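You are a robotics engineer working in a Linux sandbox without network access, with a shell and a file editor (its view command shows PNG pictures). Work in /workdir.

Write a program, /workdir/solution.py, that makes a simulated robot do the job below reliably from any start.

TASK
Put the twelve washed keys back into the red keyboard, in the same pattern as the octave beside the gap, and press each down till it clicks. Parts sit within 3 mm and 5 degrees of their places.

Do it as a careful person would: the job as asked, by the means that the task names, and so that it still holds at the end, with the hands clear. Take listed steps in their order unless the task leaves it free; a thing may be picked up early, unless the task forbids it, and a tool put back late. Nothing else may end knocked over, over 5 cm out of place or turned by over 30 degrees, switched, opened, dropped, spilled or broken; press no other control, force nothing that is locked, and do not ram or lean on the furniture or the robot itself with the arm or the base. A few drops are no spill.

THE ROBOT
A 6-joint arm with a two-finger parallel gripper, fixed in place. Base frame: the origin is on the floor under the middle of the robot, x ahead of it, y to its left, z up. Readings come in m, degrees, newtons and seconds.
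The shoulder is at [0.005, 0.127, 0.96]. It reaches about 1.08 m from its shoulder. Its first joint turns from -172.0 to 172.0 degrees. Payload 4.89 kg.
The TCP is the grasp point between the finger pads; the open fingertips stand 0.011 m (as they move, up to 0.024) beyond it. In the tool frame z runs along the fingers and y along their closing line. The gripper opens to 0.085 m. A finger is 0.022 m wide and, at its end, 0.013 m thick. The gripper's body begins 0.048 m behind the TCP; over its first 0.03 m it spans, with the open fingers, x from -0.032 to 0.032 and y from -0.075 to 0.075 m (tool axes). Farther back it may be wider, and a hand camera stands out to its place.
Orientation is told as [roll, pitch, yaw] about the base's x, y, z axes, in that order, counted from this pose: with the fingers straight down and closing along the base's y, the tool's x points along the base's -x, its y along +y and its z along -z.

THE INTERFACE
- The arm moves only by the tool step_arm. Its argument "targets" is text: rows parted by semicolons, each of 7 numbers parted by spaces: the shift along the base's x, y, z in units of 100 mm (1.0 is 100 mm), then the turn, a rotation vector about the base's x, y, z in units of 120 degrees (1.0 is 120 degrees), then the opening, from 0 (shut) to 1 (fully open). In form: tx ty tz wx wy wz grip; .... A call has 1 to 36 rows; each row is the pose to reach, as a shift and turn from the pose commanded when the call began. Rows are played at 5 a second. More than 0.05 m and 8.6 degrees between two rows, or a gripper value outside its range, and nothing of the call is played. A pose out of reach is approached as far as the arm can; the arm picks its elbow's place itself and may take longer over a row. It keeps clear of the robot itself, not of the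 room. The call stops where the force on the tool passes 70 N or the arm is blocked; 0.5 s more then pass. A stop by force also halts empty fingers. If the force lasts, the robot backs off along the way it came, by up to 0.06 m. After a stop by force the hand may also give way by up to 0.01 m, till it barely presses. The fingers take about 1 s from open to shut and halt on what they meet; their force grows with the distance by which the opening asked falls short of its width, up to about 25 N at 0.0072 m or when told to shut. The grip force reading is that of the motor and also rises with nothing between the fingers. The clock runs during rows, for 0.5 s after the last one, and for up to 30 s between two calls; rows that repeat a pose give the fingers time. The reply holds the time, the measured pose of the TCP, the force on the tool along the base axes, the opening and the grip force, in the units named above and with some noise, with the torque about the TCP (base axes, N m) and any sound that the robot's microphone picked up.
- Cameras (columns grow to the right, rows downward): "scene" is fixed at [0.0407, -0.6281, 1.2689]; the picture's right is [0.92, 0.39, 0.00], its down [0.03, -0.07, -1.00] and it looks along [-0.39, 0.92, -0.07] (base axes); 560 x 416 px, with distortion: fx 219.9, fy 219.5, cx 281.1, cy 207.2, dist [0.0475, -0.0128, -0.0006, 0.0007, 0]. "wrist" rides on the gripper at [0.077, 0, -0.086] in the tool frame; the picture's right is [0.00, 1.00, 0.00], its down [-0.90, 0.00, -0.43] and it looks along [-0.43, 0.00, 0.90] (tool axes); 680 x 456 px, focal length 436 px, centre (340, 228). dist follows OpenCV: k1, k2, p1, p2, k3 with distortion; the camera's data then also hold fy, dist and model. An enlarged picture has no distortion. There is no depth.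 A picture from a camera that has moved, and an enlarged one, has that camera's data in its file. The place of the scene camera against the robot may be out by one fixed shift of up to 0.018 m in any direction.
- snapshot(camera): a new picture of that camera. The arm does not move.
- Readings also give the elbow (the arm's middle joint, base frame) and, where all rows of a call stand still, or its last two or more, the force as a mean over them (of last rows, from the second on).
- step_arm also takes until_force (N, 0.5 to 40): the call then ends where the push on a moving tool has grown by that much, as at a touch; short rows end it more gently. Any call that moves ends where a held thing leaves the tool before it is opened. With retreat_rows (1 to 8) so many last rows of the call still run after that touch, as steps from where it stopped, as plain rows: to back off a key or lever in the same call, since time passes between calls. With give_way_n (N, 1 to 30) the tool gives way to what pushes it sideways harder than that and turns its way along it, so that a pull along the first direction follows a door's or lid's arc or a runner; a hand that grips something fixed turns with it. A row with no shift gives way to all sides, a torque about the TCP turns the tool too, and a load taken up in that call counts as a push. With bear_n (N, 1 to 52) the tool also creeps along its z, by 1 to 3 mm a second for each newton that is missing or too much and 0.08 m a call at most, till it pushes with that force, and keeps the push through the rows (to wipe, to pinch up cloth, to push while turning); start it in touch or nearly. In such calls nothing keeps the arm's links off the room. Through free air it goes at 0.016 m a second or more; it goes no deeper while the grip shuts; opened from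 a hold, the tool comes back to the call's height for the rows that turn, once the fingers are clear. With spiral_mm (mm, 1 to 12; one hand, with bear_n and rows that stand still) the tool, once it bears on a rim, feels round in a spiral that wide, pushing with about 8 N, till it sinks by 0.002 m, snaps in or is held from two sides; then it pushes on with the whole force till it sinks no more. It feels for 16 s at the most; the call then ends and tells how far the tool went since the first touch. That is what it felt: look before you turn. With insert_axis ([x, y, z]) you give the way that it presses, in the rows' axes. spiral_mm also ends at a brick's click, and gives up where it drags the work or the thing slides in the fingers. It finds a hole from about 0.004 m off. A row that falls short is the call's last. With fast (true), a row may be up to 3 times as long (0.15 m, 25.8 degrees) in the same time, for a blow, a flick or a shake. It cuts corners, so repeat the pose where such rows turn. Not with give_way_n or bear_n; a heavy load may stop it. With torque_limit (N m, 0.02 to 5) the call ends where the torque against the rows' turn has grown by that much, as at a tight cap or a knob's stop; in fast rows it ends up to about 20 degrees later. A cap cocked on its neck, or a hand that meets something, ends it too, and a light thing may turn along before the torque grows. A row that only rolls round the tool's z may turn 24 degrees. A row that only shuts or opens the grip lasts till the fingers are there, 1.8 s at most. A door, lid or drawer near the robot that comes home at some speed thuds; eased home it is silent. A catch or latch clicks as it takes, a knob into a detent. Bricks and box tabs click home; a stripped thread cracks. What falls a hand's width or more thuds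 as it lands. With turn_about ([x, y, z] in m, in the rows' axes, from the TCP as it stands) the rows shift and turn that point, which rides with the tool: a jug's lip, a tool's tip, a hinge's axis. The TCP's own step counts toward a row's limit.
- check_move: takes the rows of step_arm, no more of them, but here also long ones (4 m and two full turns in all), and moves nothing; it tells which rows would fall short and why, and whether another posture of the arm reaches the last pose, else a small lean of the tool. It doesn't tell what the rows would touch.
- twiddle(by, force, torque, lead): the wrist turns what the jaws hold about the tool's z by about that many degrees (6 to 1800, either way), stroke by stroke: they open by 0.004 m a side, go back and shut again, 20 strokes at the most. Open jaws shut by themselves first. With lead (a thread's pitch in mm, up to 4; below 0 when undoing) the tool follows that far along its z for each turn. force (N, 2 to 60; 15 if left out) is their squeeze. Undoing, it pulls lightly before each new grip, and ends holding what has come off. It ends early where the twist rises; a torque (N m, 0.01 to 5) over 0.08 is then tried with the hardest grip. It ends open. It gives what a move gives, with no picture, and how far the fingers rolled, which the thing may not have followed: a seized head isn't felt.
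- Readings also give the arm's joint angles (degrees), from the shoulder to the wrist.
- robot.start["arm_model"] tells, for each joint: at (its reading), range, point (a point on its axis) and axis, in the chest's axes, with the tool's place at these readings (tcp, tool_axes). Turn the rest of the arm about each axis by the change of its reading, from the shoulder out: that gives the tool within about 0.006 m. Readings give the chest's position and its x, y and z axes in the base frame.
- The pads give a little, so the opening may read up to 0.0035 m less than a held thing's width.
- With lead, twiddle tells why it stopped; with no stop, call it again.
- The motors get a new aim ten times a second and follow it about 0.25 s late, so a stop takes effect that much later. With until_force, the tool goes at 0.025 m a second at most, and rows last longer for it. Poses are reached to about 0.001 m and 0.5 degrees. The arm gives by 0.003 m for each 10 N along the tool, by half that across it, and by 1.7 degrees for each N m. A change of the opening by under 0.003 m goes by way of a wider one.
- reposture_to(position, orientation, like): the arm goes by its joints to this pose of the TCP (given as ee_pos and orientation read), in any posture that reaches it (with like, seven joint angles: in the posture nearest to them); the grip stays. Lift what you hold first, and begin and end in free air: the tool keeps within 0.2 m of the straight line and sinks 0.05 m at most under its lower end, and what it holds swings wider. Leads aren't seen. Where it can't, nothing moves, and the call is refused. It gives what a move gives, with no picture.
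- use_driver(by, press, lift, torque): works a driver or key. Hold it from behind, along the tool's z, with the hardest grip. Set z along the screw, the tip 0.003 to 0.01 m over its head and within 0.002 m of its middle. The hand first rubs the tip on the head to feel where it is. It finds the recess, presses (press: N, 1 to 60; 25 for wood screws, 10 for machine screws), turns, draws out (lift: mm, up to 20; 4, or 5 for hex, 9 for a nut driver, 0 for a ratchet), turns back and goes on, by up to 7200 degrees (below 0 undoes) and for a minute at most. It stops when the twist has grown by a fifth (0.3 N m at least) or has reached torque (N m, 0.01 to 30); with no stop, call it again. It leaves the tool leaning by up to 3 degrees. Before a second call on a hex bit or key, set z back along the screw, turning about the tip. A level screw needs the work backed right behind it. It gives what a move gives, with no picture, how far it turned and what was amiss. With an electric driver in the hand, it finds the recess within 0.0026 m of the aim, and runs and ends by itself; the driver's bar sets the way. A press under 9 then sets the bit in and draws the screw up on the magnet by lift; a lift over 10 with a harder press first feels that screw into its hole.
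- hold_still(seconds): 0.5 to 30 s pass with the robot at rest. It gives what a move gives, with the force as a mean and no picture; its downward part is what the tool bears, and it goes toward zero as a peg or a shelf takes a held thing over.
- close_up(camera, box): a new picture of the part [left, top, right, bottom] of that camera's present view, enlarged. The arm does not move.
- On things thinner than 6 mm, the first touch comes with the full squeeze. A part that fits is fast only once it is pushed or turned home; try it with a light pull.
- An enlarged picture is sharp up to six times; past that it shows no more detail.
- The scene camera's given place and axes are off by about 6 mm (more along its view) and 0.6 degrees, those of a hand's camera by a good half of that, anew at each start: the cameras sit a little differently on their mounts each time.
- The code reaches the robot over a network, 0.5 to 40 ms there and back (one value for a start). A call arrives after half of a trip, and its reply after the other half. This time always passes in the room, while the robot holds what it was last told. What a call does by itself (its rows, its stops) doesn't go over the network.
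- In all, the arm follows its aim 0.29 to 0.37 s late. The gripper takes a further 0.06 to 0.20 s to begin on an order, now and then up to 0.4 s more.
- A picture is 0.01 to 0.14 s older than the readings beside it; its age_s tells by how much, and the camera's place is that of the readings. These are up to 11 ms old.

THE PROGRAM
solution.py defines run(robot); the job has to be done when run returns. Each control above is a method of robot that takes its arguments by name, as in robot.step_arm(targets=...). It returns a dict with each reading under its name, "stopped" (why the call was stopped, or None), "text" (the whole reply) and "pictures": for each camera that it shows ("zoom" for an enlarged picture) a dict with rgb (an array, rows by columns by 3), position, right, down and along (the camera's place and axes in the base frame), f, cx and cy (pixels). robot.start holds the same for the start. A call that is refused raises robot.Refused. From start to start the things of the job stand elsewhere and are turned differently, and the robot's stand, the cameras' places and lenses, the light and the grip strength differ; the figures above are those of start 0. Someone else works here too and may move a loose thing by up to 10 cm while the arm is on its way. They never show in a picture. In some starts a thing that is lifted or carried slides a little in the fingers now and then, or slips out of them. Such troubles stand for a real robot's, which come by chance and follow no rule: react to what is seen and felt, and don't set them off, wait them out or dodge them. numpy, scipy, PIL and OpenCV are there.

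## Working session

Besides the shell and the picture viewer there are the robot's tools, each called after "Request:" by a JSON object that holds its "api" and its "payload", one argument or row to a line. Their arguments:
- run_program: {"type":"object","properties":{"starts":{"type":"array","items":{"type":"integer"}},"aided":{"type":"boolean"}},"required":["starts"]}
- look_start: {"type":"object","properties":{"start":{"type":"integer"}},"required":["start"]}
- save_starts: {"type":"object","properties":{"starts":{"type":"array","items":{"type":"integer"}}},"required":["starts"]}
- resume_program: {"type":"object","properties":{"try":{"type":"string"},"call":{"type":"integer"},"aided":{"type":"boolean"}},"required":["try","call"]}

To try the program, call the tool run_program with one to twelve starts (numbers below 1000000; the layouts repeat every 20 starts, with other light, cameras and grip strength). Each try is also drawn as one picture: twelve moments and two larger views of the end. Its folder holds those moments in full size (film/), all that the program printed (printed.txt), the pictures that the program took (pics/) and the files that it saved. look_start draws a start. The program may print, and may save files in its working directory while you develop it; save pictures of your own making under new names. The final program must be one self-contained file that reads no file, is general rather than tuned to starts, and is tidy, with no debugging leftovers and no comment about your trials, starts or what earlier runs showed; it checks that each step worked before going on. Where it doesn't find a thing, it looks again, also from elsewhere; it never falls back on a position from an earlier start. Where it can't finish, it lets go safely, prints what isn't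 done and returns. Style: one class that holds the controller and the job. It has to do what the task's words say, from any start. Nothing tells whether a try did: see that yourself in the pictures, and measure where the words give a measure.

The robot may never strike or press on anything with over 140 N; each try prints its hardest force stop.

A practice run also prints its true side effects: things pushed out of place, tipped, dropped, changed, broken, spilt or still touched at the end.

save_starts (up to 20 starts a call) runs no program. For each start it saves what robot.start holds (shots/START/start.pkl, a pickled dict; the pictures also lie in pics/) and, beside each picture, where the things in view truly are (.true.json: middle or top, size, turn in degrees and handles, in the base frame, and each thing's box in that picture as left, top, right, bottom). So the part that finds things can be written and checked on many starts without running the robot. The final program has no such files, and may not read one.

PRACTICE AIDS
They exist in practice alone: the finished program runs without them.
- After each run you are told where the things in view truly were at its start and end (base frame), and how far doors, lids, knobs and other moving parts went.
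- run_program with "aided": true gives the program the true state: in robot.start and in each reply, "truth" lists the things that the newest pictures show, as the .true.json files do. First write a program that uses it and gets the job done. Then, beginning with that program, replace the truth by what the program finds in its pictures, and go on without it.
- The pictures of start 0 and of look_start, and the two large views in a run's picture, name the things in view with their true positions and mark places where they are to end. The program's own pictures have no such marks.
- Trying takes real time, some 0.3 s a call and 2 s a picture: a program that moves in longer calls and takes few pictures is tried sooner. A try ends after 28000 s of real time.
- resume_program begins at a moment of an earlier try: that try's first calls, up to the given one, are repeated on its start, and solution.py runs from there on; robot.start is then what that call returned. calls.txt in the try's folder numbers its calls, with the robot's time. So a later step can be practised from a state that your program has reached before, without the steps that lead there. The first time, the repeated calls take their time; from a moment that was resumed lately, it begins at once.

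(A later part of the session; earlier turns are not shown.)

```bash
cd /workdir/dev; cat p1.py
```

```text
"""Puts the twelve washed keys back into the red practice keyboard.

Lengths are in mm, angles in degrees, poses are 4 x 4 matrices. The keyboard and each key have the
axes x (towards the high notes), y (towards the rear) and z (up). A white key's origin is the middle
of its dot, a black key's the middle of its top, the keyboard's that of the gap's C when it is home.
"""
from itertools import permutations, product
from types import SimpleNamespace

import cv2
import numpy as np
from scipy.ndimage import gaussian_filter1d
from scipy.optimize import least_squares
from scipy.spatial.transform import Rotation

# The keyboard and its keys.
NOTES = "CDEFGAB"
DOT_HUES = (0, 27, 55, 125, 215, 275, 335)
PITCH, DOT_RADIUS = 23.5, 8.55
HEAD_HALF, FRONT, SHOULDER, REAR, WHITE_HEIGHT = 11.1, -17.5, 30.0, 116.8, 20.0
TAILS = dict(C=(-11.1, 2.15), D=(-6.6, 6.6), E=(-2.15, 11.1), F=(-11.1, 0.9),
             G=(-7.55, 4.45), A=(-4.45, 7.55), B=(-0.9, 11.1))
BLACK_SLOTS = {"C#": 9.4, "D#": 37.6, "F#": 78.9, "G#": 105.75, "A#": 132.6}
BLACK_ROW, BLACK_RISE, BLACK_HEIGHT = 74.75, 10.3, 30.3
FIXED_DOTS = (-7, -6, -5, -4, -3, -2, -1, 7)
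POST_HEIGHT, DESK_LEVEL = 10.0, -36.0
CASE_BLOCKS = (((-236, -23, DESK_LEVEL), (195, 177, -20)),  # bed
               ((-12, 0, -20), (153, 11, -10)), ((5, 40, -20), (137, 50, -10)), ((-12, 102, -20), (153, 112, -10)),  # posts
               ((-236, -23, -20), (-12, 119, 1)), ((153, -23, -20), (195, 119, 0)),  # keys and cheeks beside the gap
               ((-236, 119, -20), (195, 177, 10.5)), ((0, 137, 10), (185, 160, 24)))  # deck and knobs

# The tray: half its length and width, and the heights of its floor and rim over the desk.
TRAY_HALF, TRAY_FLOOR, TRAY_RIM = np.array([164.5, 124.3]), 4.0, 12.0

# The hand.
TOOL_DOWN = np.diag([-1.0, 1.0, -1.0])
FULL_OPENING, TIP, FINGER_HALF = 85.0, 24.2, 11.0

# The way of working.
DESK_GUESS, LOOKOUT_HEIGHT, TRAVEL_CLEARANCE = 740.0, 1060.0, 33.0
CALIBRATION_VIEWS = ((-80, 220, 50, 0, 0), (-60, 240, 0, 0, 25), (0, 280, 0, 30, 0), (0, 280, 0, -5, 0),
                     (-60, 240, 0, 0, -25), (-80, 220, -50, 0, 0))  # x, distance, swing, lean, roll
ROUND_VIEWS = ((0, 0), (5, 28), (25, 0), (5, -28))  # lean, roll
TRAY_PLACES = ((410, 90), (-450, 90))
X, Y, Z = np.eye(3)


def pose(position=(0, 0, 0), axes=np.eye(3)):
    result = np.eye(4)
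    result[:3, :3], result[:3, 3] = axes, position
    return result


def turn(order, *angles):
    return Rotation.from_euler(order, angles if len(angles) > 1 else angles[0], degrees=True).as_matrix()


def nudge(step):
    """The pose that shifts by step[:3] and turns by the rotation vector step[3:]."""
    return pose(step[:3], Rotation.from_rotvec(step[3:], degrees=True).as_matrix())


def offset(start, end):
    """The step, in the axes of start, that nudges start into end."""
    between = np.linalg.inv(start) @ end
    return np.r_[between[:3, 3], Rotation.from_matrix(between[:3, :3]).as_rotvec(degrees=True)]


def apply(transform, points):
    return np.asarray(points, float) @ transform[:3, :3].T + transform[:3, 3]


def heading(vector):
    return np.degrees(np.arctan2(vector[1], vector[0]))


def wrap(angle):
    return (angle + 180) % 360 - 180


def raised(where, height):
    return pose((0, 0, height)) @ where


def box(xs, ys, zs):
    return np.array(list(product(xs, ys, zs)), float)


def filled(corners, counts):
    """A grid of points through the box round these corners."""
    return box(*map(np.linspace, np.min(corners, 0), np.max(corners, 0), counts))


def clearance(points, blocks):
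    """How far each point is from the nearest block (pose, low corner, high corner); below 0 inside one."""
    gaps = np.full(len(points), np.inf)
    for where, low, high in blocks:
        local = (points - where[:3, 3]) @ where[:3, :3]
        gaps = np.minimum(gaps, np.maximum(low - local, local - high).max(1))
    return gaps


def nearby(blocks, points, margin):
    return [block for block in blocks if clearance(points, [block]).min() < margin]


def project(view, points):
    local = (np.asarray(points, float) - view.pose[:3, 3]) @ view.pose[:3, :3]
    return local[..., :2] / np.maximum(local[..., 2:], 1.0) * view.f + view.centre


def on_level(view, pixels, z):
    """Where the rays through these pixels meet the level plane at height z."""
    flat = (np.asarray(pixels, float) - view.centre) / view.f
    rays = np.concatenate([flat, np.ones_like(flat[..., :1])], -1) @ view.pose[:3, :3].T
    return view.pose[:3, 3] + rays * (z - view.pose[2, 3]) / np.minimum(rays[..., 2:], -0.02)


def sample(image, pixels):
    grid = np.asarray(pixels, np.float32)
    rows = grid.reshape(-1, grid.shape[-2], 2)
    values = cv2.remap(image, rows, None, cv2.INTER_LINEAR, borderMode=cv2.BORDER_REPLICATE)
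    return values.reshape(grid.shape[:-1] + image.shape[2:])


def unhidden(view, pixels):
    """Which of these pixels lie in the picture and beside the fingers."""
    height, width = view.free.shape
    x, y = np.moveaxis(np.round(pixels).astype(int), -1, 0)
    inside = (x > 1) & (x < width - 2) & (y > 1) & (y < height - 2)
    return inside & (view.free[np.clip(y, 0, height - 1), np.clip(x, 0, width - 1)] > 0)


def finger_parts(opening):
    """The corners of boxes round the fingers and their links, in the tool's axes."""
    tip, inner = TIP - 13.3 * ((opening - 10) / 75) ** 2, opening / 2
    parts = []
    for side in (-1, 1):
        parts.append(box((-11.5, 11.5), (side * (inner - 0.3), side * (inner + 14.5)), (tip + 0.5, tip - 45)))
        parts.append(box((-15, 19), (side * (inner + 1), side * (inner + 36)), (tip - 36, tip - 70)))
    return parts


def hand_points(opening):
    """Points through the fingers, their links and the camera, in the tool's axes."""
    return np.vstack([filled(part, (6, 5, 5)) for part in finger_parts(opening)] +
                     [filled(((55, -45, -115), (100, 45, -75)), (3, 5, 3))])


def make_view(picture, tool, mount, opening):
    rgb = picture["rgb"].astype(np.float32)
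    view = SimpleNamespace(rgb=rgb, low=rgb.min(2), high=rgb.max(2), f=picture["f"], tool=tool, pose=tool @ mount,
                           centre=np.array([picture["cx"], picture["cy"]]) - 0.5,
                           free=np.ones(rgb.shape[:2], np.uint8))
    for part in finger_parts(opening):
        cv2.fillConvexPoly(view.free, cv2.convexHull(np.round(project(view, apply(tool, part))).astype(np.int32)), 0)
    return view


def loft(rings, blocks, white):
    """A key's model from its outlines, top first: its faces, and points along each face's rim.

    The blocks fill it, the narrowest last. Its grip is where the fingertips go, its foot the end it can stand on.
    """
    rings = np.array(rings, float)
    levels, count = rings.shape[:2]
    corners = rings.reshape(-1, 3)
    faces = [list(range(count)), list(range(levels * count - 1, (levels - 1) * count - 1, -1))]
    for upper in range(0, (levels - 1) * count, count):
        for i in range(count):
            j = (i + 1) % count
            faces.append([upper + i, upper + count + i, upper + count + j, upper + j])
    normals = np.array([np.cross(corners[f], np.roll(corners[f], -1, 0)).sum(0) for f in faces])
    normals /= np.linalg.norm(normals, axis=1, keepdims=True)
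    owner = {edge: n for n, face in enumerate(faces) for edge in zip(face, face[1:] + face[:1])}
    rim = []
    for (a, b), n in owner.items():
        length = np.linalg.norm(corners[b] - corners[a])
        along = (corners[b] - corners[a]) / length
        crease = not white and n == 2 and normals[owner[b, a]][1] < -0.9
        for s in np.linspace(1.5, length - 1.5, int(length / (1.5 if length < 30 else 3.0))):
            rim.append([*(corners[a] + s * along), *along, *normals[n], *normals[owner[b, a]], crease])
    if white:
        for t in np.radians(np.arange(0, 360, 15)):
            c, s = np.cos(t), np.sin(t)
            rim.append([DOT_RADIUS * c, DOT_RADIUS * s, 0, s, -c, 0, 0, 0, 1, 0, 0, -1, True])
    rim = np.array(rim)
    width, _, height = blocks[-1, 1] - blocks[-1, 0]
    middle = np.array([blocks[-1, :, 0].mean(), (blocks[0, 0, 1] + blocks[-1, 1, 1]) / 2, -height / 2])
    return SimpleNamespace(white=white, corners=corners, faces=faces, normals=normals, blocks=blocks, middle=middle,
                           width=width, height=height, length=np.ptp(corners[:, 1]), points=rim[:, :3],
                           along=rim[:, 3:6], normal=rim[:, 6:9], neighbour=rim[:, 9:12], crease=rim[:, 12] > 0)


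def white_model(note):
    left, right = TAILS[note]
    outline = [(-HEAD_HALF, FRONT), (HEAD_HALF, FRONT)]
    outline += [(HEAD_HALF, SHOULDER), (right, SHOULDER)] if right < HEAD_HALF else []
    outline += [(right, REAR), (left, REAR)]
    outline += [(left, SHOULDER), (-HEAD_HALF, SHOULDER)] if left > -HEAD_HALF else []
    blocks = [((-HEAD_HALF, FRONT, -WHITE_HEIGHT), (HEAD_HALF, SHOULDER, 0)),
              ((left, SHOULDER, -WHITE_HEIGHT), (right, REAR, 0))]
    model = loft([[(x, y, z) for x, y in outline] for z in (0, -WHITE_HEIGHT)], np.array(blocks), True)
    model.note, model.foot, model.grip = note, -Y, np.array([(left + right) / 2, 45.0, -10.5])
    return model


def black_model():
    levels = ((5.15, -36.3, 0), (5.85, -42.35, -8.6), (6.15, -42.35, -BLACK_HEIGHT))
    rings = np.array([[(-x, y, z), (x, y, z), (x, 42.35, z), (-x, 42.35, z)] for x, y, z in levels])
    model = loft(rings, np.array([(rings.min((0, 1)), rings.max((0, 1)))]), False)
    model.note, model.foot, model.grip = None, Y, np.array([0, 0, -12.0])
    return model


WHITE = {note: white_model(note) for note in NOTES}
BLACK = black_model()


def model_of(slot):
    return WHITE.get(slot, BLACK)


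def seat(slot):
    """The pose, in the keyboard's axes, of the key that is home in this slot."""
    if slot in BLACK_SLOTS:
        return pose((BLACK_SLOTS[slot], BLACK_ROW, BLACK_RISE))
    return pose((PITCH * NOTES.index(slot), 0, 0))


class Key:
    """A key's model at a pose, and how well the pictures bear that out."""

    def __init__(self, model, where, score=0.0):
        self.model, self.pose, self.score = model, where, score
        self.middle = apply(where, model.middle)
        self.corners = apply(where, model.corners)
        self.blocks = [(where, low, high) for low, high in model.blocks]
        self.spine = apply(where, model.middle + np.outer(np.linspace(-0.45, 0.45, 15), Y) * model.length)
        self.down = min((X, -X, Y, -Y, Z, -Z), key=lambda axis: where[2, :3] @ axis)
        self.roll = 0 if self.down[1] else wrap(4 * heading(where[2, [2, 0]])) / 4  # the turn that lays it flat

    def overlaps(self, blocks):
        return np.mean(clearance(self.spine, blocks) < -2) > 0.25

    def shows_in(self, views, share):
        """Whether at least two views hold this share of the key's length."""
        return sum(unhidden(view, project(view, self.spine)).mean() > share for view in views) >= 2

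    def spread(self, width):
        """How wide a part of this width is from above, as the key lies."""
        return width + self.model.height * abs(np.sin(np.radians(self.roll))) * np.cos(np.radians(self.roll))

    def varied(self, shift=0.0, roll=0.0, yaw=0.0):
        """The pose shifted along the key and turned about its middle."""
        return self.pose @ pose(self.model.middle + shift * Y, turn("yz", roll, yaw)) @ pose(-self.model.middle)


def fingers_at(point, pointing=-Z, closing=-X):
    """The tool's pose, in a key's axes, with the fingertips at this point; by default the camera is at its front."""
    return pose(point - TIP * pointing, np.c_[np.cross(closing, pointing), closing, pointing])


def grips(model, down, then):
    """Ways to take a key whose axis down points down so that it can be set down with its axis then pointing down.

    Each is the tool's pose in the key's axes, the width between the fingers and a merit. A leaning hand has its
    camera on top while the key lies.
    """
    pointing = (down + then) / np.linalg.norm(down + then)
    lying = next((axis for axis in (down, then) if not axis[1]), None)
    closing = Z if lying is not None and lying[0] else X
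    ends = model.blocks[0, 0, 1], model.blocks[-1, 1, 1]
    best_y = np.clip(model.grip[1] - 25 * (down + then)[1], ends[0] + 15, ends[1] - 15)
    sides = [side for side in (-closing, closing) if lying is None or np.cross(side, pointing) @ lying < 0.1]
    for shift, depth, side, (low, high) in product((0, -15, 15, -30, 30, -45, 45), (17, 10.5, 7, 4), sides, model.blocks):
        point = (low + high) / 2 * (X + Z) + (best_y + shift) * Y
        if lying is not None:
            point += lying * (depth - (high - low) @ abs(lying) / 2 - FINGER_HALF * abs(pointing[1]))
        if low[1] + FINGER_HALF < point[1] < high[1] - FINGER_HALF and (lying is None or depth < (high - low) @ abs(lying)):
            yield fingers_at(point, pointing, side), (high - low) @ closing, 0.3 * depth - 0.06 * abs(shift)


def find_dots(view, z):
    """The round, coloured stickers on white ground, taken to lie level at about height z."""
    smooth = cv2.GaussianBlur(view.low, (0, 0), 0.6)
    holes = []
    for level in range(40, 250, 12):
        contours, tree = cv2.findContours((smooth > level).astype(np.uint8), cv2.RETR_CCOMP, cv2.CHAIN_APPROX_NONE)
        for contour, links in zip(contours, tree[0] if contours else ()):
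            if links[3] >= 0 and 20 <= len(contour) <= 400:
                middle, (short, long), _ = cv2.fitEllipse(contour)
                if short > max(7, 0.35 * long) and abs(cv2.contourArea(contour) / (np.pi / 4 * short * long) - 1) < 0.06:
                    holes.append((short, np.array(middle), contour[:, 0]))
    dots = []
    for size, middle, contour in sorted(holes, key=lambda hole: -hole[0]):
        if all(np.linalg.norm(dot.pixel - middle) > size / 2 for dot in dots):
            centre = on_level(view, middle, z)
            dot = measure_dot(view, centre, np.linalg.norm(on_level(view, contour, z) - centre, axis=1).mean())
            dots += [dot] if dot else []
    return dots


def note_of(tint):
    """The note whose sticker has this colour, which is given against white; None if it has no colour."""
    hue, saturation, _ = cv2.cvtColor(np.float32(tint)[None, None], cv2.COLOR_RGB2HSV)[0, 0]
    return NOTES[int(np.argmin(abs(wrap(hue - np.array(DOT_HUES)))))] if saturation > 0.1 else None


def measure_dot(view, centre, radius):
    """Fits a circle to a sticker's rim and reads its colour against the white round it."""
    angles = np.linspace(0, 2 * np.pi, 48, endpoint=False)
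    spokes = np.c_[np.cos(angles), np.sin(angles), np.zeros(48)]
    design = np.c_[spokes[:, :2], np.ones(48)]
    steps = np.linspace(0.8, 1.2, 21)
    for _ in range(3):
        colours = sample(view.rgb, project(view, centre + spokes[:, None] * steps[:, None] * radius))
        inner, outer = np.median(colours[:, 1], 0), np.median(colours[:, -2], 0)
< truncated lines 320-339 >
...os(view.free.shape, np.uint8)
    corners = np.round(project(view, apply(where, model.corners)) * 16).astype(np.int32)
    eye = apply(np.linalg.inv(where), view.pose[:3, 3])
    for face, normal in zip(model.faces, model.normals):
        towards = eye - model.corners[face].mean(0)
        if normal @ towards > least_facing * np.linalg.norm(towards):
            cv2.fillPoly(mask, [corners[face]], 1, shift=4)
    return mask


def find_edges(view, model, where, span):
    """Seeks the key's edges within span pixels of where the model shows them.

    A black key's faces mirror the light when they are seen at a grazing angle, so they count as outside it.
    """
    towards = apply(np.linalg.inv(where), view.pose[:3, 3]) - model.points
    towards /= np.linalg.norm(towards, axis=1, keepdims=True)
    own, beyond = (model.normal * towards).sum(1), (model.neighbour * towards).sum(1)
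    seen = (own > 0) & (beyond <= 0) if model.white else (own > 0.16) & (beyond < 0.33)
    crease = model.crease | model.white & (model.normal @ where[2, :3] > 0.8)
    seen = (seen | crease & (own > 0.3)) & (abs((model.along * towards).sum(1)) < 0.92)
    points = model.points[seen]
    pixels = project(view, apply(where, points))
    along = project(view, apply(where, points + model.along[seen])) - pixels
    outward = along[:, ::-1] * [-1, 1] / np.maximum(np.linalg.norm(along, axis=1, keepdims=True), 1e-6)
    mask = silhouette(view, model, where, 0 if model.white else 0.33)
    clear = sample(mask, (pixels + 2.5 * outward)[None])[0] == 0
    keep = (clear | crease[seen]) & unhidden(view, pixels + 2 * outward) & unhidden(view, pixels - 2 * outward)
    points, pixels, outward = points[keep], pixels[keep], outward[keep]
    if not keep.any():
        return points, pixels, outward, np.zeros(0)
    steps = np.arange(-span - 3, span + 3.1, 0.5)
    grey = sample(view.low if model.white else view.high, pixels[:, None] + steps[:, None] * outward[:, None])
    slope = gaussian_filter1d(grey, 1.4, axis=1, order=1) * (-2 if model.white else 2)
    peaks = (slope >= np.roll(slope, 1, 1)) & (slope >= np.roll(slope, -1, 1)) & (abs(steps) <= span)
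    best = np.argmax(peaks * np.sqrt(np.maximum(slope, 0)) * np.exp(-(steps / span) ** 2), 1).clip(1, len(steps) - 2)
    before, at, after = (slope[np.arange(len(best)), best + k] for k in (-1, 0, 1))
    shift = steps[best] + np.clip(0.25 * (after - before) / np.maximum(2 * at - before - after, 1e-6), -0.25, 0.25)
    strength = np.clip(at / (10 if model.white else 5), 0, 1) * peaks[np.arange(len(best)), best]
    return points, pixels + shift[:, None] * outward, outward, strength


def in_sight(view, points, blocks):
    """Which of these points have none of the blocks close in front of them."""
    towards = view.pose[:3, 3] - points
    probes = points + np.arange(4, 50, 6)[:, None, None] * towards / np.linalg.norm(towards, axis=1, keepdims=True)
    return (clearance(probes.reshape(-1, 3), blocks).reshape(probes.shape[:2]) > -0.5).all(0)


def fit_key(views, model, guess, doubt, spans=(6, 4, 3, 2, 2), blocks=()):
    """Moves a key's model onto its edges; doubt is the guess's uncertainty, as a step about the grip.

    The key's score is the share of the model's edges that the pictures bear out.
    """
    about, back = guess @ pose(model.grip), pose(-model.grip)
    step, share = np.zeros(6), 0.0
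    for span in spans:
        now = about @ nudge(step) @ back
        edges = [(view, *find_edges(view, model, now, span)) for view in views]
        visible = np.concatenate([in_sight(edge[0], apply(now, edge[1]), blocks) for edge in edges])
        strength = np.concatenate([edge[4] for edge in edges]) * visible
        if len(strength) < 20:
            return Key(model, guess)

        def misses(trial):
            where = about @ nudge(trial) @ back
            return np.concatenate([((project(view, apply(where, points)) - found) * outward).sum(1)
                                   for view, points, found, outward, _ in edges])

        miss = misses(step)
        slopes = np.stack([(misses(step + 0.01 * unit) - miss) / 0.01 for unit in np.eye(6)], 1)
        change, prior = np.zeros(6), np.diag(1 / np.square(doubt))
        for scale in (1.0, 0.5, 0.25, 0.25):
            weight = strength * 100 / len(miss) / (1 + ((miss + slopes @ change) / (scale * span)) ** 2) ** 2
            change = -np.linalg.solve(slopes.T * weight @ slopes + prior, slopes.T @ (weight * miss) + prior @ step)
        step = step + change
        share = np.sum((abs(miss + slopes @ change) < 0.9) & (strength > 0.4)) / np.sum(0.3 + 0.7 * visible)
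    return Key(model, about @ nudge(step) @ back, share)


def sticker_vote(views, key):
    """From -1 to 1: whether a white key's sticker shows on its top, and none on its underside."""
    angles = np.radians(np.arange(0, 360, 20))
    ring = np.c_[np.cos(angles), np.sin(angles), 0 * angles]
    votes = []
    for view in views if key.model.white else ():
        towards = apply(np.linalg.inv(key.pose), view.pose[:3, 3])
        top = towards[2] > 0
        pixels = project(view, apply(key.pose, np.array([ring * 6.8, ring * 10]) - (not top) * WHITE_HEIGHT * Z))
        if abs(towards[2]) > 0.3 * np.linalg.norm(towards) and unhidden(view, pixels).all():
            inner, outer = np.median(sample(view.rgb, pixels), 1)
            note = note_of(inner / np.maximum(outer, 1))
            votes.append((1 if note == key.model.note else -1) if top else -bool(note))
    return sum(votes) / max(len(votes), 2)


def best_fit(views, model, guesses, blocks, thorough=True):
    """The best fit outside the blocks from these guesses, from the best one's mirror images and from beside it."""
    def best_of(starts):
        near = nearby(blocks, np.vstack([Key(model, start).spine for start in starts]), 35)
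        keys = [fit_key(views, model, start, (4, 6, 6, 6, 15, 4), (10, 7, 5, 3, 2, 2), near) for start in starts]
        for key in keys:
            key.score = (key.score + 0.12 * sticker_vote(views, key)) * (key.shows_in(views, 0.6) and not key.overlaps(near))
        return max(keys, key=lambda key: key.score)

    best = best_of(guesses)
    for _ in range(3 if thorough or best.score > 0.45 else 0):
        starts = [best.varied(0, roll, yaw) for roll, yaw in ((180, 0), (0, 180), (180, 180))]
        if thorough and best.score < 0.75:
            starts += [best.varied(shift, roll) for shift, roll in product((-24, -12, 12, 24), (0, 180))]
            starts += [best.varied(0, roll) for roll in (-90, -45, 45, 90)]
        rival = best_of(starts)
        if rival.score < best.score + 0.005:
            break
        best = rival
    return best


def white_from_dot(view, dot):
    """First poses for the white key that bears this dot: about as far as its size tells, the way its tail shows best."""
    left, right = TAILS[dot.note]
    inside = [(x, y, 0) for x in (left + 2, (left + right) / 2, right - 2) for y in np.arange(14, REAR, 5)]
    inside += [(x, y, 0) for x in (-9, 9) for y in (-15, -11, 12, 17, 22, 27)]
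    outside = [(x, y, 0) for x in (left - 4, right + 4) for y in np.arange(SHOULDER + 5, REAR, 5)]
    outside += [(x, FRONT - 4, 0) for x in (-8, -4, 0, 4, 8)] + [((left + right) / 2, REAR + 4, 0)]
    trials = [pose(dot.point, axes) for axes in turn("z", np.arange(360)[:, None])]
    score = 0
    for points, sign, weight in ((inside, 1, 2), (outside, -1, 1)):
        pixels = project(view, np.array([apply(trial, points) for trial in trials]))
        light = np.minimum(sample(view.low, pixels) / dot.white, 1) - 0.7
        score = score + sign * weight * (light * unhidden(view, pixels)).mean(1)
    eye, axes = view.pose[:3, 3], trials[int(np.argmax(score))][:3, :3]
    return [pose(eye + (dot.point - eye) * DOT_RADIUS / dot.radius * scale, axes) for scale in (0.97, 1, 1.03)]


def dark_bars(view, z):
    """First poses, which may be the wrong way round, for black keys that stand with their tops at height z."""
    smooth = cv2.GaussianBlur(view.high, (0, 0), 0.8)
    bars = []
    for level in (22, 28, 35, 43, 52, 63, 76, 92):
        mask = cv2.morphologyEx((smooth < level).astype(np.uint8) & view.free, cv2.MORPH_OPEN, np.ones((3, 3)))
        for contour in cv2.findContours(mask, cv2.RETR_LIST, cv2.CHAIN_APPROX_SIMPLE)[0]:
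            if cv2.contourArea(contour) < 250:
                continue
            flat = on_level(view, contour[:, 0], z - BLACK_HEIGHT / 2)[:, :2].astype(np.float32)
            middle, (a, b), angle = cv2.minAreaRect(flat)
            short, long, angle = (a, b, angle) if a < b else (b, a, angle + 90)
            if 75 < long < 130 and 8 < short < 50 and cv2.contourArea(flat) > 0.65 * a * b:
                if all(np.linalg.norm(bar[:2, 3] - middle) > 3 for bar in bars):
                    bars.append(pose([*middle, z], turn("z", angle)))
    return bars


def unexplained_bars(views, model, known, centre, levels, count=5):
    """The poses of the upper faces of bars near the centre that have a key's colour in all views but are not known."""
    ticks = np.arange(-170, 171, 2)
    plan = np.dstack([*np.meshgrid(centre[0] + ticks, centre[1] + ticks), np.zeros((len(ticks),) * 2)])
    tones = []
    for view in views:
        tone = np.log(np.maximum(2 * view.low - view.high, 20) if model.white else 1 / (2 * view.high - view.low + 20))
        for key in known:
            if key.model.white == model.white:
                tone[cv2.dilate(silhouette(view, key.model, key.pose), np.ones((3, 3))) > 0] = np.nan
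        tones.append(tone)
    yaws, kernels = np.arange(0, 180, 4), []
    x, y = np.meshgrid(*[np.arange(-80, 81, 2)] * 2)
    for yaw in np.radians(yaws):
        across, along = abs(x * np.cos(yaw) + y * np.sin(yaw)), abs(y * np.cos(yaw) - x * np.sin(yaw)) - model.length / 2
        beside = across - (HEAD_HALF if model.white else BLACK_HEIGHT / 2)
        core = np.clip(6 - across, 0, 2) * np.clip(-along, 0, 2)
        ring = np.clip(4 - abs(np.maximum(beside, along) - 5), 0, 2) * np.where(beside < 0, 2, 1)
        kernels.append(np.float32(core / core.sum() - ring / ring.sum()))
    scores = []
    for z in levels:
        pixels = [project(view, plan + z * Z) for view in views]
        layers = np.array([np.where(unhidden(view, p), sample(tone, p), np.nan) for view, tone, p in zip(views, tones, pixels)])
        seen, least = np.isfinite(layers).sum(0) >= 2, np.fmin.reduce(layers)
        least = np.float32(np.where(seen, least, np.median(least[seen]) if seen.any() else 0))
        scores.append([cv2.filter2D(least, -1, kernel) for kernel in kernels])
    scores, bars = np.array(scores), []
    for _ in range(count):
        level, yaw, row, column = np.unravel_index(np.argmax(scores), scores.shape)
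        bars.append(pose(plan[row, column] + levels[level] * Z, turn("z", yaws[yaw])))
        near = (abs(apply(np.linalg.inv(bars[-1]), plan)[..., :2]) < (9, 45)).all(2)
        scores[max(level - 2, 0):level + 3, :, near] = -1
    return bars


def lying_poses(model, bar):
    """The poses, on each of its sides and both ways round, of a key whose upper face is this bar."""
    for roll, yaw in product(range(0, 360, 90), (0, 180)):
        depth = (model.width if roll % 180 else model.height) / 2
        yield bar @ pose((0, 0, -depth), turn("yz", roll, yaw)) @ pose(-model.middle)


def find_dot_row(view, indices):
    """The keyboard's pose from the row of dots that have these indices, or None."""
    dots = find_dots(view, DESK_GUESS)
    points = np.array([complex(*dot.point[:2]) for dot in dots])
    notes = np.array([NOTES.index(dot.note) for dot in dots])
    indices, best = np.array(indices), (4, None)
    for a, b in permutations(range(len(dots)), 2):
        if notes[a] < notes[b]:
            step = (points[b] - points[a]) / (notes[b] - notes[a])
            if 0.6 < abs(step) / PITCH < 1.5:
                places = (points - points[a]) / step + notes[a] - 7
                index = np.round(places.real).astype(int)
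                in_row = (abs(places - index) < 0.2) & (index % 7 == notes)
                known = in_row & np.isin(index, indices)
                if known.sum() - 2 * (in_row & ~known).sum() > best[0]:
                    best = known.sum() - 2 * (in_row & ~known).sum(), np.polyfit(index[known], points[known], 1)
    if best[1] is None:
        return None
    step, origin = best[1]
    eye = view.pose[:3, 3]
    return pose(eye + ([origin.real, origin.imag, DESK_GUESS] - eye) * PITCH / abs(step),
                turn("z", np.angle(step, deg=True)))


def red_patches(view):
    """The middles of the keyboard-sized red patches at about desk height, the largest first."""
    red, green, blue = np.moveaxis(cv2.GaussianBlur(view.rgb, (0, 0), 0.8), 2, 0)
    mask = ((green < 0.45 * red) & (blue > 0.55 * green) & (blue < 0.55 * red) & (red > 35)).astype(np.uint8)
    count, labels = cv2.connectedComponents(cv2.dilate(mask, np.ones((5, 5))))
    patches = []
    for label in range(1, count):
        pixels = np.argwhere((labels == label) & (mask > 0))[:, ::-1]
        points = on_level(view, pixels, DESK_GUESS)
        middle = (np.percentile(points, 5, 0) + np.percentile(points, 95, 0)) / 2
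        area = len(pixels) * (np.linalg.norm(middle - view.pose[:3, 3]) / view.f) ** 2
        if area > 1000 and 300 < np.hypot(*middle[:2]) < 1300:
            patches.append((area, middle))
    return [middle for _, middle in sorted(patches, key=lambda patch: -patch[0])]


def find_tray(view, desk):
    """The pose of the largest blue-green patch, with x along its length, and whether it is the whole tray."""
    red, green, blue = np.moveaxis(cv2.GaussianBlur(view.rgb, (0, 0), 0.8), 2, 0)
    where = None
    for ratio in (1.3, 1.18, 1.08):
        mask = ((blue > ratio * red + 4) & (green > 1.08 * red)).astype(np.uint8) & view.free
        contours = cv2.findContours(mask, cv2.RETR_EXTERNAL, cv2.CHAIN_APPROX_NONE)[0]
        contour = max(contours, key=cv2.contourArea, default=None)
        if contour is not None and cv2.contourArea(contour) > 2500:
            middle, size, angle = cv2.minAreaRect(np.float32(on_level(view, contour[:, 0], desk + TRAY_RIM - 2)[:, :2]))
            where = pose((*middle, desk), turn("z", angle + 90 * (size[0] < size[1])))
            if (abs(np.sort(size)[::-1] - 2 * TRAY_HALF) < 7).all():
                return where, True
    return where, False


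def camera_pose(picture):
    axes = Rotation.from_matrix(np.array([picture["right"], picture["down"], picture["along"]]).T).as_matrix()
    return pose(np.array(picture["position"]) * 1000, axes)


def scene_view(picture):
    lens = np.array([[picture["f"], 0, picture["cx"]], [0, picture.get("fy", picture["f"]), picture["cy"]], [0, 0, 1]])
    rgb = cv2.undistort(picture["rgb"], lens, np.array(picture.get("dist", np.zeros(5)), float))
    return SimpleNamespace(rgb=rgb.astype(np.float32), f=picture["f"], centre=lens[:2, 2], pose=camera_pose(picture))
```

```bash
cd /workdir/dev; cat p2.py | head -420
```

```text
class Setback(Exception):
    """A step did not work out."""


class KeyFitter:
    """Drives the arm and does the job."""

    def __init__(self, robot):
        self.robot, self.reply = robot, robot.start
        self.opening = 0.0
        self.axis = np.add(robot.start["arm_model"]["point"][0], robot.start["chest position"])[:2] * 1000
        self.given_mount = np.linalg.inv(self.tool) @ camera_pose(robot.start["pictures"]["wrist"])
        self.mount = self.given_mount
        self.keyboard = self.tray = None
        self.held = None  # the key in the fingers, in the tool's axes
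        self.loose = []  # the keys known to lie about
        self.home = []  # the slots whose keys have clicked
        self.clicked = False
        self.whites_first = True

    # The arm.

    @property
    def tool(self):
        return pose(np.array(self.reply["ee_pos"]) * 1000, turn("xyz", *self.reply["orientation"]) @ TOOL_DOWN)

    @property
    def gap(self):
        return self.reply["opening"] * 1000

    def bearing(self, point):
        return heading(point[:2] - self.axis)

    def rows(self, steps):
        return "; ".join(" ".join(f"{value:.5f}" for value in (*step[:3] / 100, *step[3:] / 120, self.opening / FULL_OPENING))
                         for step in np.array(steps, float))

    def play(self, steps, **options):
        """Plays steps (shift and rotation vector from the pose at the start); tells whether all were played."""
        self.reply = self.robot.step_arm(targets=self.rows(steps), **options)
        self.clicked |= any(word in str(self.reply.get("heard")) for word in ("snap", "click"))
        if self.held and (self.gap < 5 or "left the tool" in str(self.reply["stopped"])):
            self.held = None
            raise Setback("the key slipped out of the fingers")
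        return not self.reply["stopped"]

    def path(self, target, pace):
        """Straight steps to the target, turning the way round that the last joint allows."""
        start = self.tool
        swing = wrap(self.bearing(target[:3, 3]) - self.bearing(start[:3, 3]))
        spin = heading(target[:3, 1]) - heading(start[:3, 1])
        wrist = self.reply["joint angles"][-1] + swing
        spin = wrist - wrap(wrist - spin)
        lean = Rotation.from_matrix(turn("z", -spin) @ target[:3, :3] @ start[:3, :3].T).as_rotvec(degrees=True)
        shift = target[:3, 3] - start[:3, 3]
        count = int(max(np.linalg.norm(shift) / pace, (abs(spin) + np.linalg.norm(lean)) / 8)) + 1
        return [pose(s * shift, turn("z", s * spin) @ Rotation.from_rotvec(s * lean, degrees=True).as_matrix())
                for s in np.arange(count + 1) / count]

    def can_reach(self, target):
        path = self.path(target, 120)
        steps = [offset(path[0], where) for where in path[:0:-max(1, len(path) // 8)][::-1]]
        return "would fall short" not in self.robot.check_move(targets=self.rows(steps))["text"]

    def awkward(self, tool):
        """Whether at this pose the hand leans away from the robot, or its last joint is near its end."""
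        bearing = self.bearing(tool[:3, 3])
        limit = 170 if tool[2, 2] < -0.95 else 135
        return (turn("z", -bearing) @ tool[:3, 2])[0] < -0.3 or abs(wrap(bearing + 90 - heading(tool[:3, 1]))) > limit

    def move(self, target, pace=40.0):
        for _ in range(4):
            path = self.path(target, pace)
            for first in range(0, len(path) - 1, 20):
                start = path[first]
                steps = [np.r_[where[:3, 3] - start[:3, 3], offset(np.eye(4), where @ np.linalg.inv(start))[3:]]
                         for where in path[first + 1:first + 21]]
                if not self.play(steps + steps[-1:] * 3):
                    raise Setback(f"the arm was stopped ({self.reply['stopped']})")
            miss = offset(self.tool, target)
            if np.linalg.norm(miss[:3]) < 6 and np.linalg.norm(miss[3:]) < 2:
                return
        raise Setback("a place is out of the arm's reach")

    def align(self, target, across, along):
        """Moves to the target, again and again till the arm's scatter leaves it close enough."""
        for attempt in range(12):
            self.move(raised(target, attempt % 2))
            miss = offset(target, raised(self.tool, target[2, 3] - self.tool[2, 3]))
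            if (abs(miss) / (1 + attempt / 12) < (along, across, along, 0.4, 0.4, 0.4)).all():
                return

    def lift_to(self, z):
        """Goes straight up, unless the tool is that high already."""
        for _ in range(3):
            rise = z - self.tool[2, 3]
            if rise < 1.5:
                return
            if not self.play(np.linspace(0, (0, 0, rise, 0, 0, 0), int(rise / 20) + 2)[1:]):
                raise Setback(f"the arm was stopped ({self.reply['stopped']})")

    def push(self, shift, force, pace):
        """Goes by this shift, or till the push has grown by the force; tells whether it was stopped."""
        steps = np.linspace(0, (*shift, 0, 0, 0), min(int(np.linalg.norm(shift) / pace) + 2, 35))[1:]
        return not self.play([*steps, steps[-1]], until_force=force)

    def lower_to(self, z, force, pace=2.0):
        """Goes straight down to this height or to a touch, which is felt twice to be sure of it."""
        touched = False
        for _ in range(5):
            start = self.tool[2, 3]
            if start < z + 0.8:
                return
            touched, again = self.push((z - start) * Z, force, pace), touched
            if touched and again and start - self.tool[2, 3] < 1:
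                return

    def set_fingers(self, opening):
        self.opening = float(np.clip(opening, 0, FULL_OPENING))
        self.play(np.zeros((3, 6)))

    def safe_height(self, target):
        """The height from which the hand and its key clear everything on their way to the target."""
        points = np.vstack([hand_points(self.opening), self.held.corners if self.held else np.zeros(3)])
        hanging = max(-(points @ (step @ self.tool)[2, :3]).min() for step in self.path(target, np.inf))
        return hanging + max([self.keyboard[2, 3] + TRAVEL_CLEARANCE] + [key.corners[:, 2].max() + 12 for key in self.loose])

    def hover(self, target):
        """Goes to the target, or to the safe height over it if that is higher."""
        z = self.safe_height(target)
        self.lift_to(z)
        self.move(raised(target, max(z - target[2, 3], 0)))

    # Looking.

    def look(self):
        picture = self.robot.snapshot(camera="wrist")["pictures"]["wrist"]
        tool = pose(self.tool[:3, 3], camera_pose(picture)[:3, :3] @ self.given_mount[:3, :3].T)
        return make_view(picture, tool, self.mount, self.gap)

    def viewpoint(self, point, distance, swing=0.0, lean=0.0, roll=0.0):
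        """The tool's pose that shows the point above the fingers, from the robot's side."""
        axes = turn("ZYX", self.bearing(point) + swing, -lean, roll) @ TOOL_DOWN
        return pose(point - axes @ apply(self.mount, (0, -0.15 * distance, distance)), axes)

    def look_from(self, point, distance, swing, lean, roll):
        """A list of one view from about this side, counted from square to the keyboard; empty if out of reach."""
        square = wrap(2 * (heading(self.keyboard[:, 1]) - self.bearing(point))) / 2
        for extra in (0, 15, 30):
            target = self.viewpoint(point, distance, (square + swing) * (1 - extra / 45), lean + extra, roll)
            if self.can_reach(target):
                self.hover(target)
                return [self.look()]
        return []

    def look_from_above(self, point):
        """A wide view of the point, from over everything that stands on the desk."""
        self.lift_to(LOOKOUT_HEIGHT)
        while abs(swing := wrap(self.bearing(point) - self.bearing(self.tool[:3, 3]))) > 60:
            yaw = self.bearing(self.tool[:3, 3]) + 50 * np.sign(swing)
            self.move(pose((*self.axis, LOOKOUT_HEIGHT), turn("z", yaw)) @ pose((500, 0, 0), TOOL_DOWN))
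        for lean in (0, 10, 20, 30, 40):
            near, far = (self.viewpoint(point, distance, lean=lean) for distance in (0, 1))
            target = self.viewpoint(point, (LOOKOUT_HEIGHT - near[2, 3]) / (far[2, 3] - near[2, 3]), lean=lean)
            if self.can_reach(target):
                self.move(target)
                break
        return self.look()

    # The keyboard and the tray.

    @property
    def desk(self):
        return self.keyboard[2, 3] + DESK_LEVEL

    def dot_indices(self):
        return [*FIXED_DOTS, *(NOTES.index(slot) for slot in self.home if slot in WHITE)]

    def find_keyboard(self):
        """Looks at whatever is red, then all round, till the row of coloured dots shows."""
        start = self.bearing(self.tool[:3, 3])
        places = [self.keyboard[:3, 3]] if self.keyboard is not None else []
        places += red_patches(scene_view(self.robot.snapshot(camera="scene")["pictures"]["scene"]))[:3]
        for yaw in sorted(range(-150, 151, 30), key=lambda yaw: abs(yaw - start)):
            places.append(np.array([*self.axis, DESK_GUESS]) + turn("z", yaw) @ (750, 0, 0))
        for place in places:
            for _ in range(3):
                view = self.look_from_above(place)
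                keyboard = find_dot_row(view, self.dot_indices())
                if keyboard is not None:
                    self.keyboard = keyboard
                    return view
                patches = red_patches(view)
                if not patches or np.linalg.norm(patches[0] - place) < 40:
                    break
                place = patches[0]
        raise Setback("the keyboard is nowhere to be seen")

    def match_dots(self, view):
        """The keyboard's dots that show where they should: their places on it, and their pixels."""
        places, pixels = [], []
        for dot in find_dots(view, self.keyboard[2, 3]):
            place = apply(np.linalg.inv(self.keyboard), dot.point)
            index = round(place[0] / PITCH)
            if index in self.dot_indices() and np.hypot(place[0] - index * PITCH, place[1]) < 10 \
                    and dot.note == NOTES[index % 7] and abs(dot.radius - DOT_RADIUS) < 1:
                places.append((index * PITCH, 0, 0))
                pixels.append(dot.pixel)
        return np.reshape(places, (-1, 3)), np.reshape(pixels, (-1, 2))

    def calibrate(self, first_view):
        """Finds the camera's true mount and the keyboard's pose together, from several sides."""
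        views = [first_view]
        for x, distance, swing, lean, roll in CALIBRATION_VIEWS:
            views += self.look_from(apply(self.keyboard, (x, 0, 0)), distance, swing, lean, roll)
        sightings = [(view, *self.match_dots(view)) for view in views]
        if sum(len(places) >= 4 for _, places, _ in sightings) < 4:
            return False

        def solution(x):
            return self.given_mount @ nudge(x[:6]), self.keyboard @ pose(x[6:9], turn("z", x[9]))

        def misses(x):
            mount, keyboard = solution(x)
            for view in views:
                view.pose = view.tool @ mount
            return np.concatenate([(project(view, apply(keyboard, places)) - pixels).ravel()
                                   for view, places, pixels in sightings] + [x[:3] / 30, x[3:6] / 5])

        fit = least_squares(misses, np.zeros(10), loss="soft_l1", f_scale=0.3)
        if np.percentile(abs(fit.fun), 90) > 0.8:
            return False
        self.mount, self.keyboard = solution(fit.x)
        return True

    def locate_keyboard(self):
        for _ in range(3):
            if self.calibrate(self.find_keyboard()):
                return
        raise Setback("the keyboard could not be measured")

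    def track_keyboard(self, view):
        """Corrects the keyboard's place from a near view; tells whether it is still about where it was."""
        places, pixels = self.match_dots(view)
        if len(places) < 2:
            return False
        shifts = apply(np.linalg.inv(self.keyboard), on_level(view, pixels, self.keyboard[2, 3])) - places
        shift = np.median(shifts, 0)
        self.keyboard = self.keyboard @ pose(shift)
        return np.linalg.norm(shift) < 3 and np.median(abs(shifts - shift)[:, 1]) < 0.5

    def locate_tray(self):
        """Looks round the keyboard till the whole tray shows."""
        beside = sorted((apply(self.keyboard, (x, y, 0)) for x, y in TRAY_PLACES), key=np.linalg.norm)
        around = [np.array([*self.axis, DESK_GUESS]) + turn("z", self.bearing(self.keyboard[:3, 3]) + yaw) @ (600, 0, 0)
                  for yaw in (0, -40, 40, -80, 80)]
        for place in beside + around:
            for attempt in range(3):
                tray, whole = find_tray(self.look_from_above(place), self.desk)
                if tray is None:
                    break
                if whole or attempt == 2:
                    self.tray = tray
                    return
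                place = tray[:3, 3]
        raise Setback("the tray is nowhere to be seen")

    def fitted_keys(self):
        """The keys that sit in the keyboard."""
        seats = [(slot, 0) for slot in self.home] + [(slot, -7) for slot in (*NOTES, *BLACK_SLOTS)] + [("C", 7), ("B", 1)]
        return [Key(model_of(slot), self.keyboard @ pose((shift * PITCH, 0, 0)) @ seat(slot)) for slot, shift in seats]

    def floors(self):
        return [(self.tray, (-2000, -2000, -99), (2000, 2000, 0)), (self.tray, (*-TRAY_HALF, -99), (*TRAY_HALF, TRAY_FLOOR))]

    def obstacles(self, but=None):
        """Blocks for the keyboard, the tray's rim and all known keys but one."""
        blocks = [(self.keyboard, low, high) for low, high in CASE_BLOCKS]
        for quarter in range(4):
            x, y = np.roll(TRAY_HALF, quarter)
            blocks.append((self.tray @ pose(axes=turn("z", 90 * quarter)), (x - 5, -y, 0), (x, y, TRAY_RIM)))
        return blocks + [block for key in self.fitted_keys() + self.loose if key is not but for block in key.blocks]

    def solids(self, but=None):
        return self.floors() + self.obstacles(but)

    def on_tray(self, point):
        return (abs(apply(np.linalg.inv(self.tray), point)[:2]) < TRAY_HALF).all()

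    def on_keyboard(self, key):
        low, high = np.array(CASE_BLOCKS[0])[:, :2]
        points = apply(np.linalg.inv(self.keyboard), key.spine)[:, :2]
        return ((low < points) & (points < high)).all(1).any()

    # Finding the loose keys.

    def missing(self):
        """The models of the keys that are neither home nor known to lie about."""
        models = [model_of(slot) for slot in (*NOTES, *BLACK_SLOTS) if slot not in self.home]
        for key in self.loose:
            models.pop([model is key.model for model in models].index(True))
        return models

    def lacks(self, model):
        return any(other is model for other in self.missing())

    def is_new(self, key):
        """Whether a key of this kind is missing and nothing else is known to be in its place."""
        return self.lacks(key.model) and not key.overlaps(self.solids())

    def note_key(self, key, least):
        """Adds a new key to the known ones if it scores enough; a doubtful one has to rest on something."""
        rests = clearance(apply(key.pose, key.model.points), self.solids()).min() < 3
        if key.score > (least if rests else 0.75) and self.is_new(key):
            self.loose.append(key)

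    def examine(self, point, distance):
        """Looks at a place from four sides, checks the keys known there and adds the upright ones; gives the views."""
        self.lift_to(self.safe_height(self.tool))
        self.opening = 0
        views = [view for lean, roll in ROUND_VIEWS for view in self.look_from(point, distance, 0, lean, roll)]
        for tray, whole in (find_tray(view, self.desk) for view in views[:1]):
            self.tray = tray if whole else self.tray
        for key in [key for key in self.loose if key.shows_in(views, 0.9)]:
            self.loose.remove(key)
            self.note_key(best_fit(views, key.model, [key.pose], self.solids()), 0.55)
        for view in views:
            for dot in find_dots(view, self.keyboard[2, 3]):
                if self.lacks(WHITE[dot.note]):
                    self.note_key(best_fit(views, WHITE[dot.note], white_from_dot(view, dot), self.solids(), False), 0.65)
            for guess in (Key(BLACK, bar) for bar in dark_bars(view, self.desk + TRAY_FLOOR + BLACK_HEIGHT)):
                if self.on_tray(guess.middle) and guess.shows_in(views, 0.9) and self.is_new(guess):
                    self.note_key(best_fit(views, BLACK, [guess.pose], self.solids(), False), 0.65)
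        return views

    def seek(self, point, distance):
        """Examines a place for missing keys of the colour in hand, however they lie, and looks closer at any find."""
        views = self.examine(point, distance)
        models = list({model.note: model for model in self.missing() if model.white == self.whites_first}.values())
        if len(views) < 2 or not models:
            return
        bars = unexplained_bars(views, models[0], self.fitted_keys() + self.loose, point, self.desk + np.arange(12, 80, 6))
        found = [best_fit(views, model, [where for bar in bars for where in lying_poses(model, bar)], self.solids())
                 for model in models]
        for key in sorted(found, key=lambda key: -key.score):
            self.note_key(key, 0.45)
            if key in self.loose:
                self.examine(key.middle, 280)

    def search(self):
        """Looks over the tray, the keyboard and the desk round them till a missing key turns up."""
        count = len(self.missing())
        self.locate_tray()
        middle, slots = self.tray[:3, 3], apply(self.keyboard, (70, 50, DESK_LEVEL))
        places = [middle, (middle + slots) / 2, slots]
        places += [apply(self.tray, (x, y, 0)) for x, y in product((-120, 120), (-110, 110))]
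        for place in places:
            self.seek(place + 25 * Z, 420 if place is middle else 330)
            if len(self.missing()) < count:
                return
        raise Setback("a key is nowhere to be seen")

    # Taking and setting down.

    def take(self, key, grip, width):
        """Comes down on a key and closes the fingers, with the tool at the pose grip in the axes of the key laid flat."""
        target, spread = key.varied(roll=key.roll) @ grip, key.spread(width)
        rise = key.corners[:, 2].max() + 4 - apply(target, hand_points(width))[:, 2].min()
        self.opening = spread + 8
        self.align(raised(target, rise), 0.6, 1.0)
        self.lower_to(target[2, 3], 5, 3)
        if self.tool[2, 3] > target[2, 3] + 2:
            raise Setback("the fingers met something beside the key")
        self.set_fingers(0)
        if not width - 2.5 < self.gap < spread + 2.5:
            raise Setback("the fingers did not close on the key")
        self.held = Key(key.model, np.linalg.inv(grip @ pose(offset(target, self.tool)[:3] * (X + Z))))

    def let_go(self):
        self.held = None
        self.set_fingers(self.gap + 6)

    @staticmethod
    def room_for(key, grip, width, solids):
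        """How far the open hand stays from the solids when it takes a key, or that key as it is lifted."""
        hand = apply(key.varied(roll=key.roll) @ grip, hand_points(key.spread(width) + 8))
        return clearance(np.vstack([hand, key.spine + 20 * Z]), solids).min()

    def free_grips(self, key, then, solids):
        """The grips, the best first, that are free both where a key lies and once its axis then points down."""
        choices, solids = [], nearby(solids, key.spine, 70)
        for grip, width, merit in grips(key.model, key.down, then):
            target = key.varied(roll=key.roll) @ grip
            above_floor = (key.model.corners @ then).max() - (apply(grip, hand_points(width + 8)) @ then).max()
            if above_floor > 1 and not self.awkward(target) and (room := self.room_for(key, grip, width, solids)) > 0.8:
                camera_inward = target[:2, 0] @ (self.axis - key.middle[:2]) > 0
                choices.append((merit + 2 * min(room, 2) + camera_inward, grip, width))
        return [choice[1:] for choice in sorted(choices, key=lambda choice: -choice[0])]

    @staticmethod
    def next_down(model, down):
        """The axis to turn down next: a key that lies on a wrong side gets upright by way of its foot."""
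        return -Z if down[1] or down[2] < 0 else model.foot

    def free_place(self, then):
        """A pose on the tray for the held key, with its axis then down, that leaves room for the next grip."""
        model, obstacles = self.held.model, self.obstacles()
        level = Rotation.align_vectors([-Z], [then])[0].as_matrix()
        standing = pose((0, 0, (model.corners @ then).max()), level) @ pose(then * (then @ model.middle) - model.middle)
        grip, onward = np.linalg.inv(self.held.pose), self.next_down(model, then)
        tools = grip, fingers_at(model.grip) if (then == onward).all() else next(grips(model, then, onward))[0]
        body = np.vstack([filled(block, (3, 9, 3)) for block in model.blocks])
        choices = []
        for x, y, yaw in product(range(-120, 121, 20), range(-80, 81, 20), range(0, 360, 15)):
            where = self.tray @ pose((x, y, TRAY_FLOOR), turn("z", yaw)) @ standing
            if not any(self.awkward(where @ tool) for tool in tools):
                choices.append((min(clearance(apply(where, body), obstacles).min(), 25) - np.hypot(x, y) / 50, where))
        hands = np.vstack([apply(tool, hand_points(self.gap + 8)) for tool in tools])
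```

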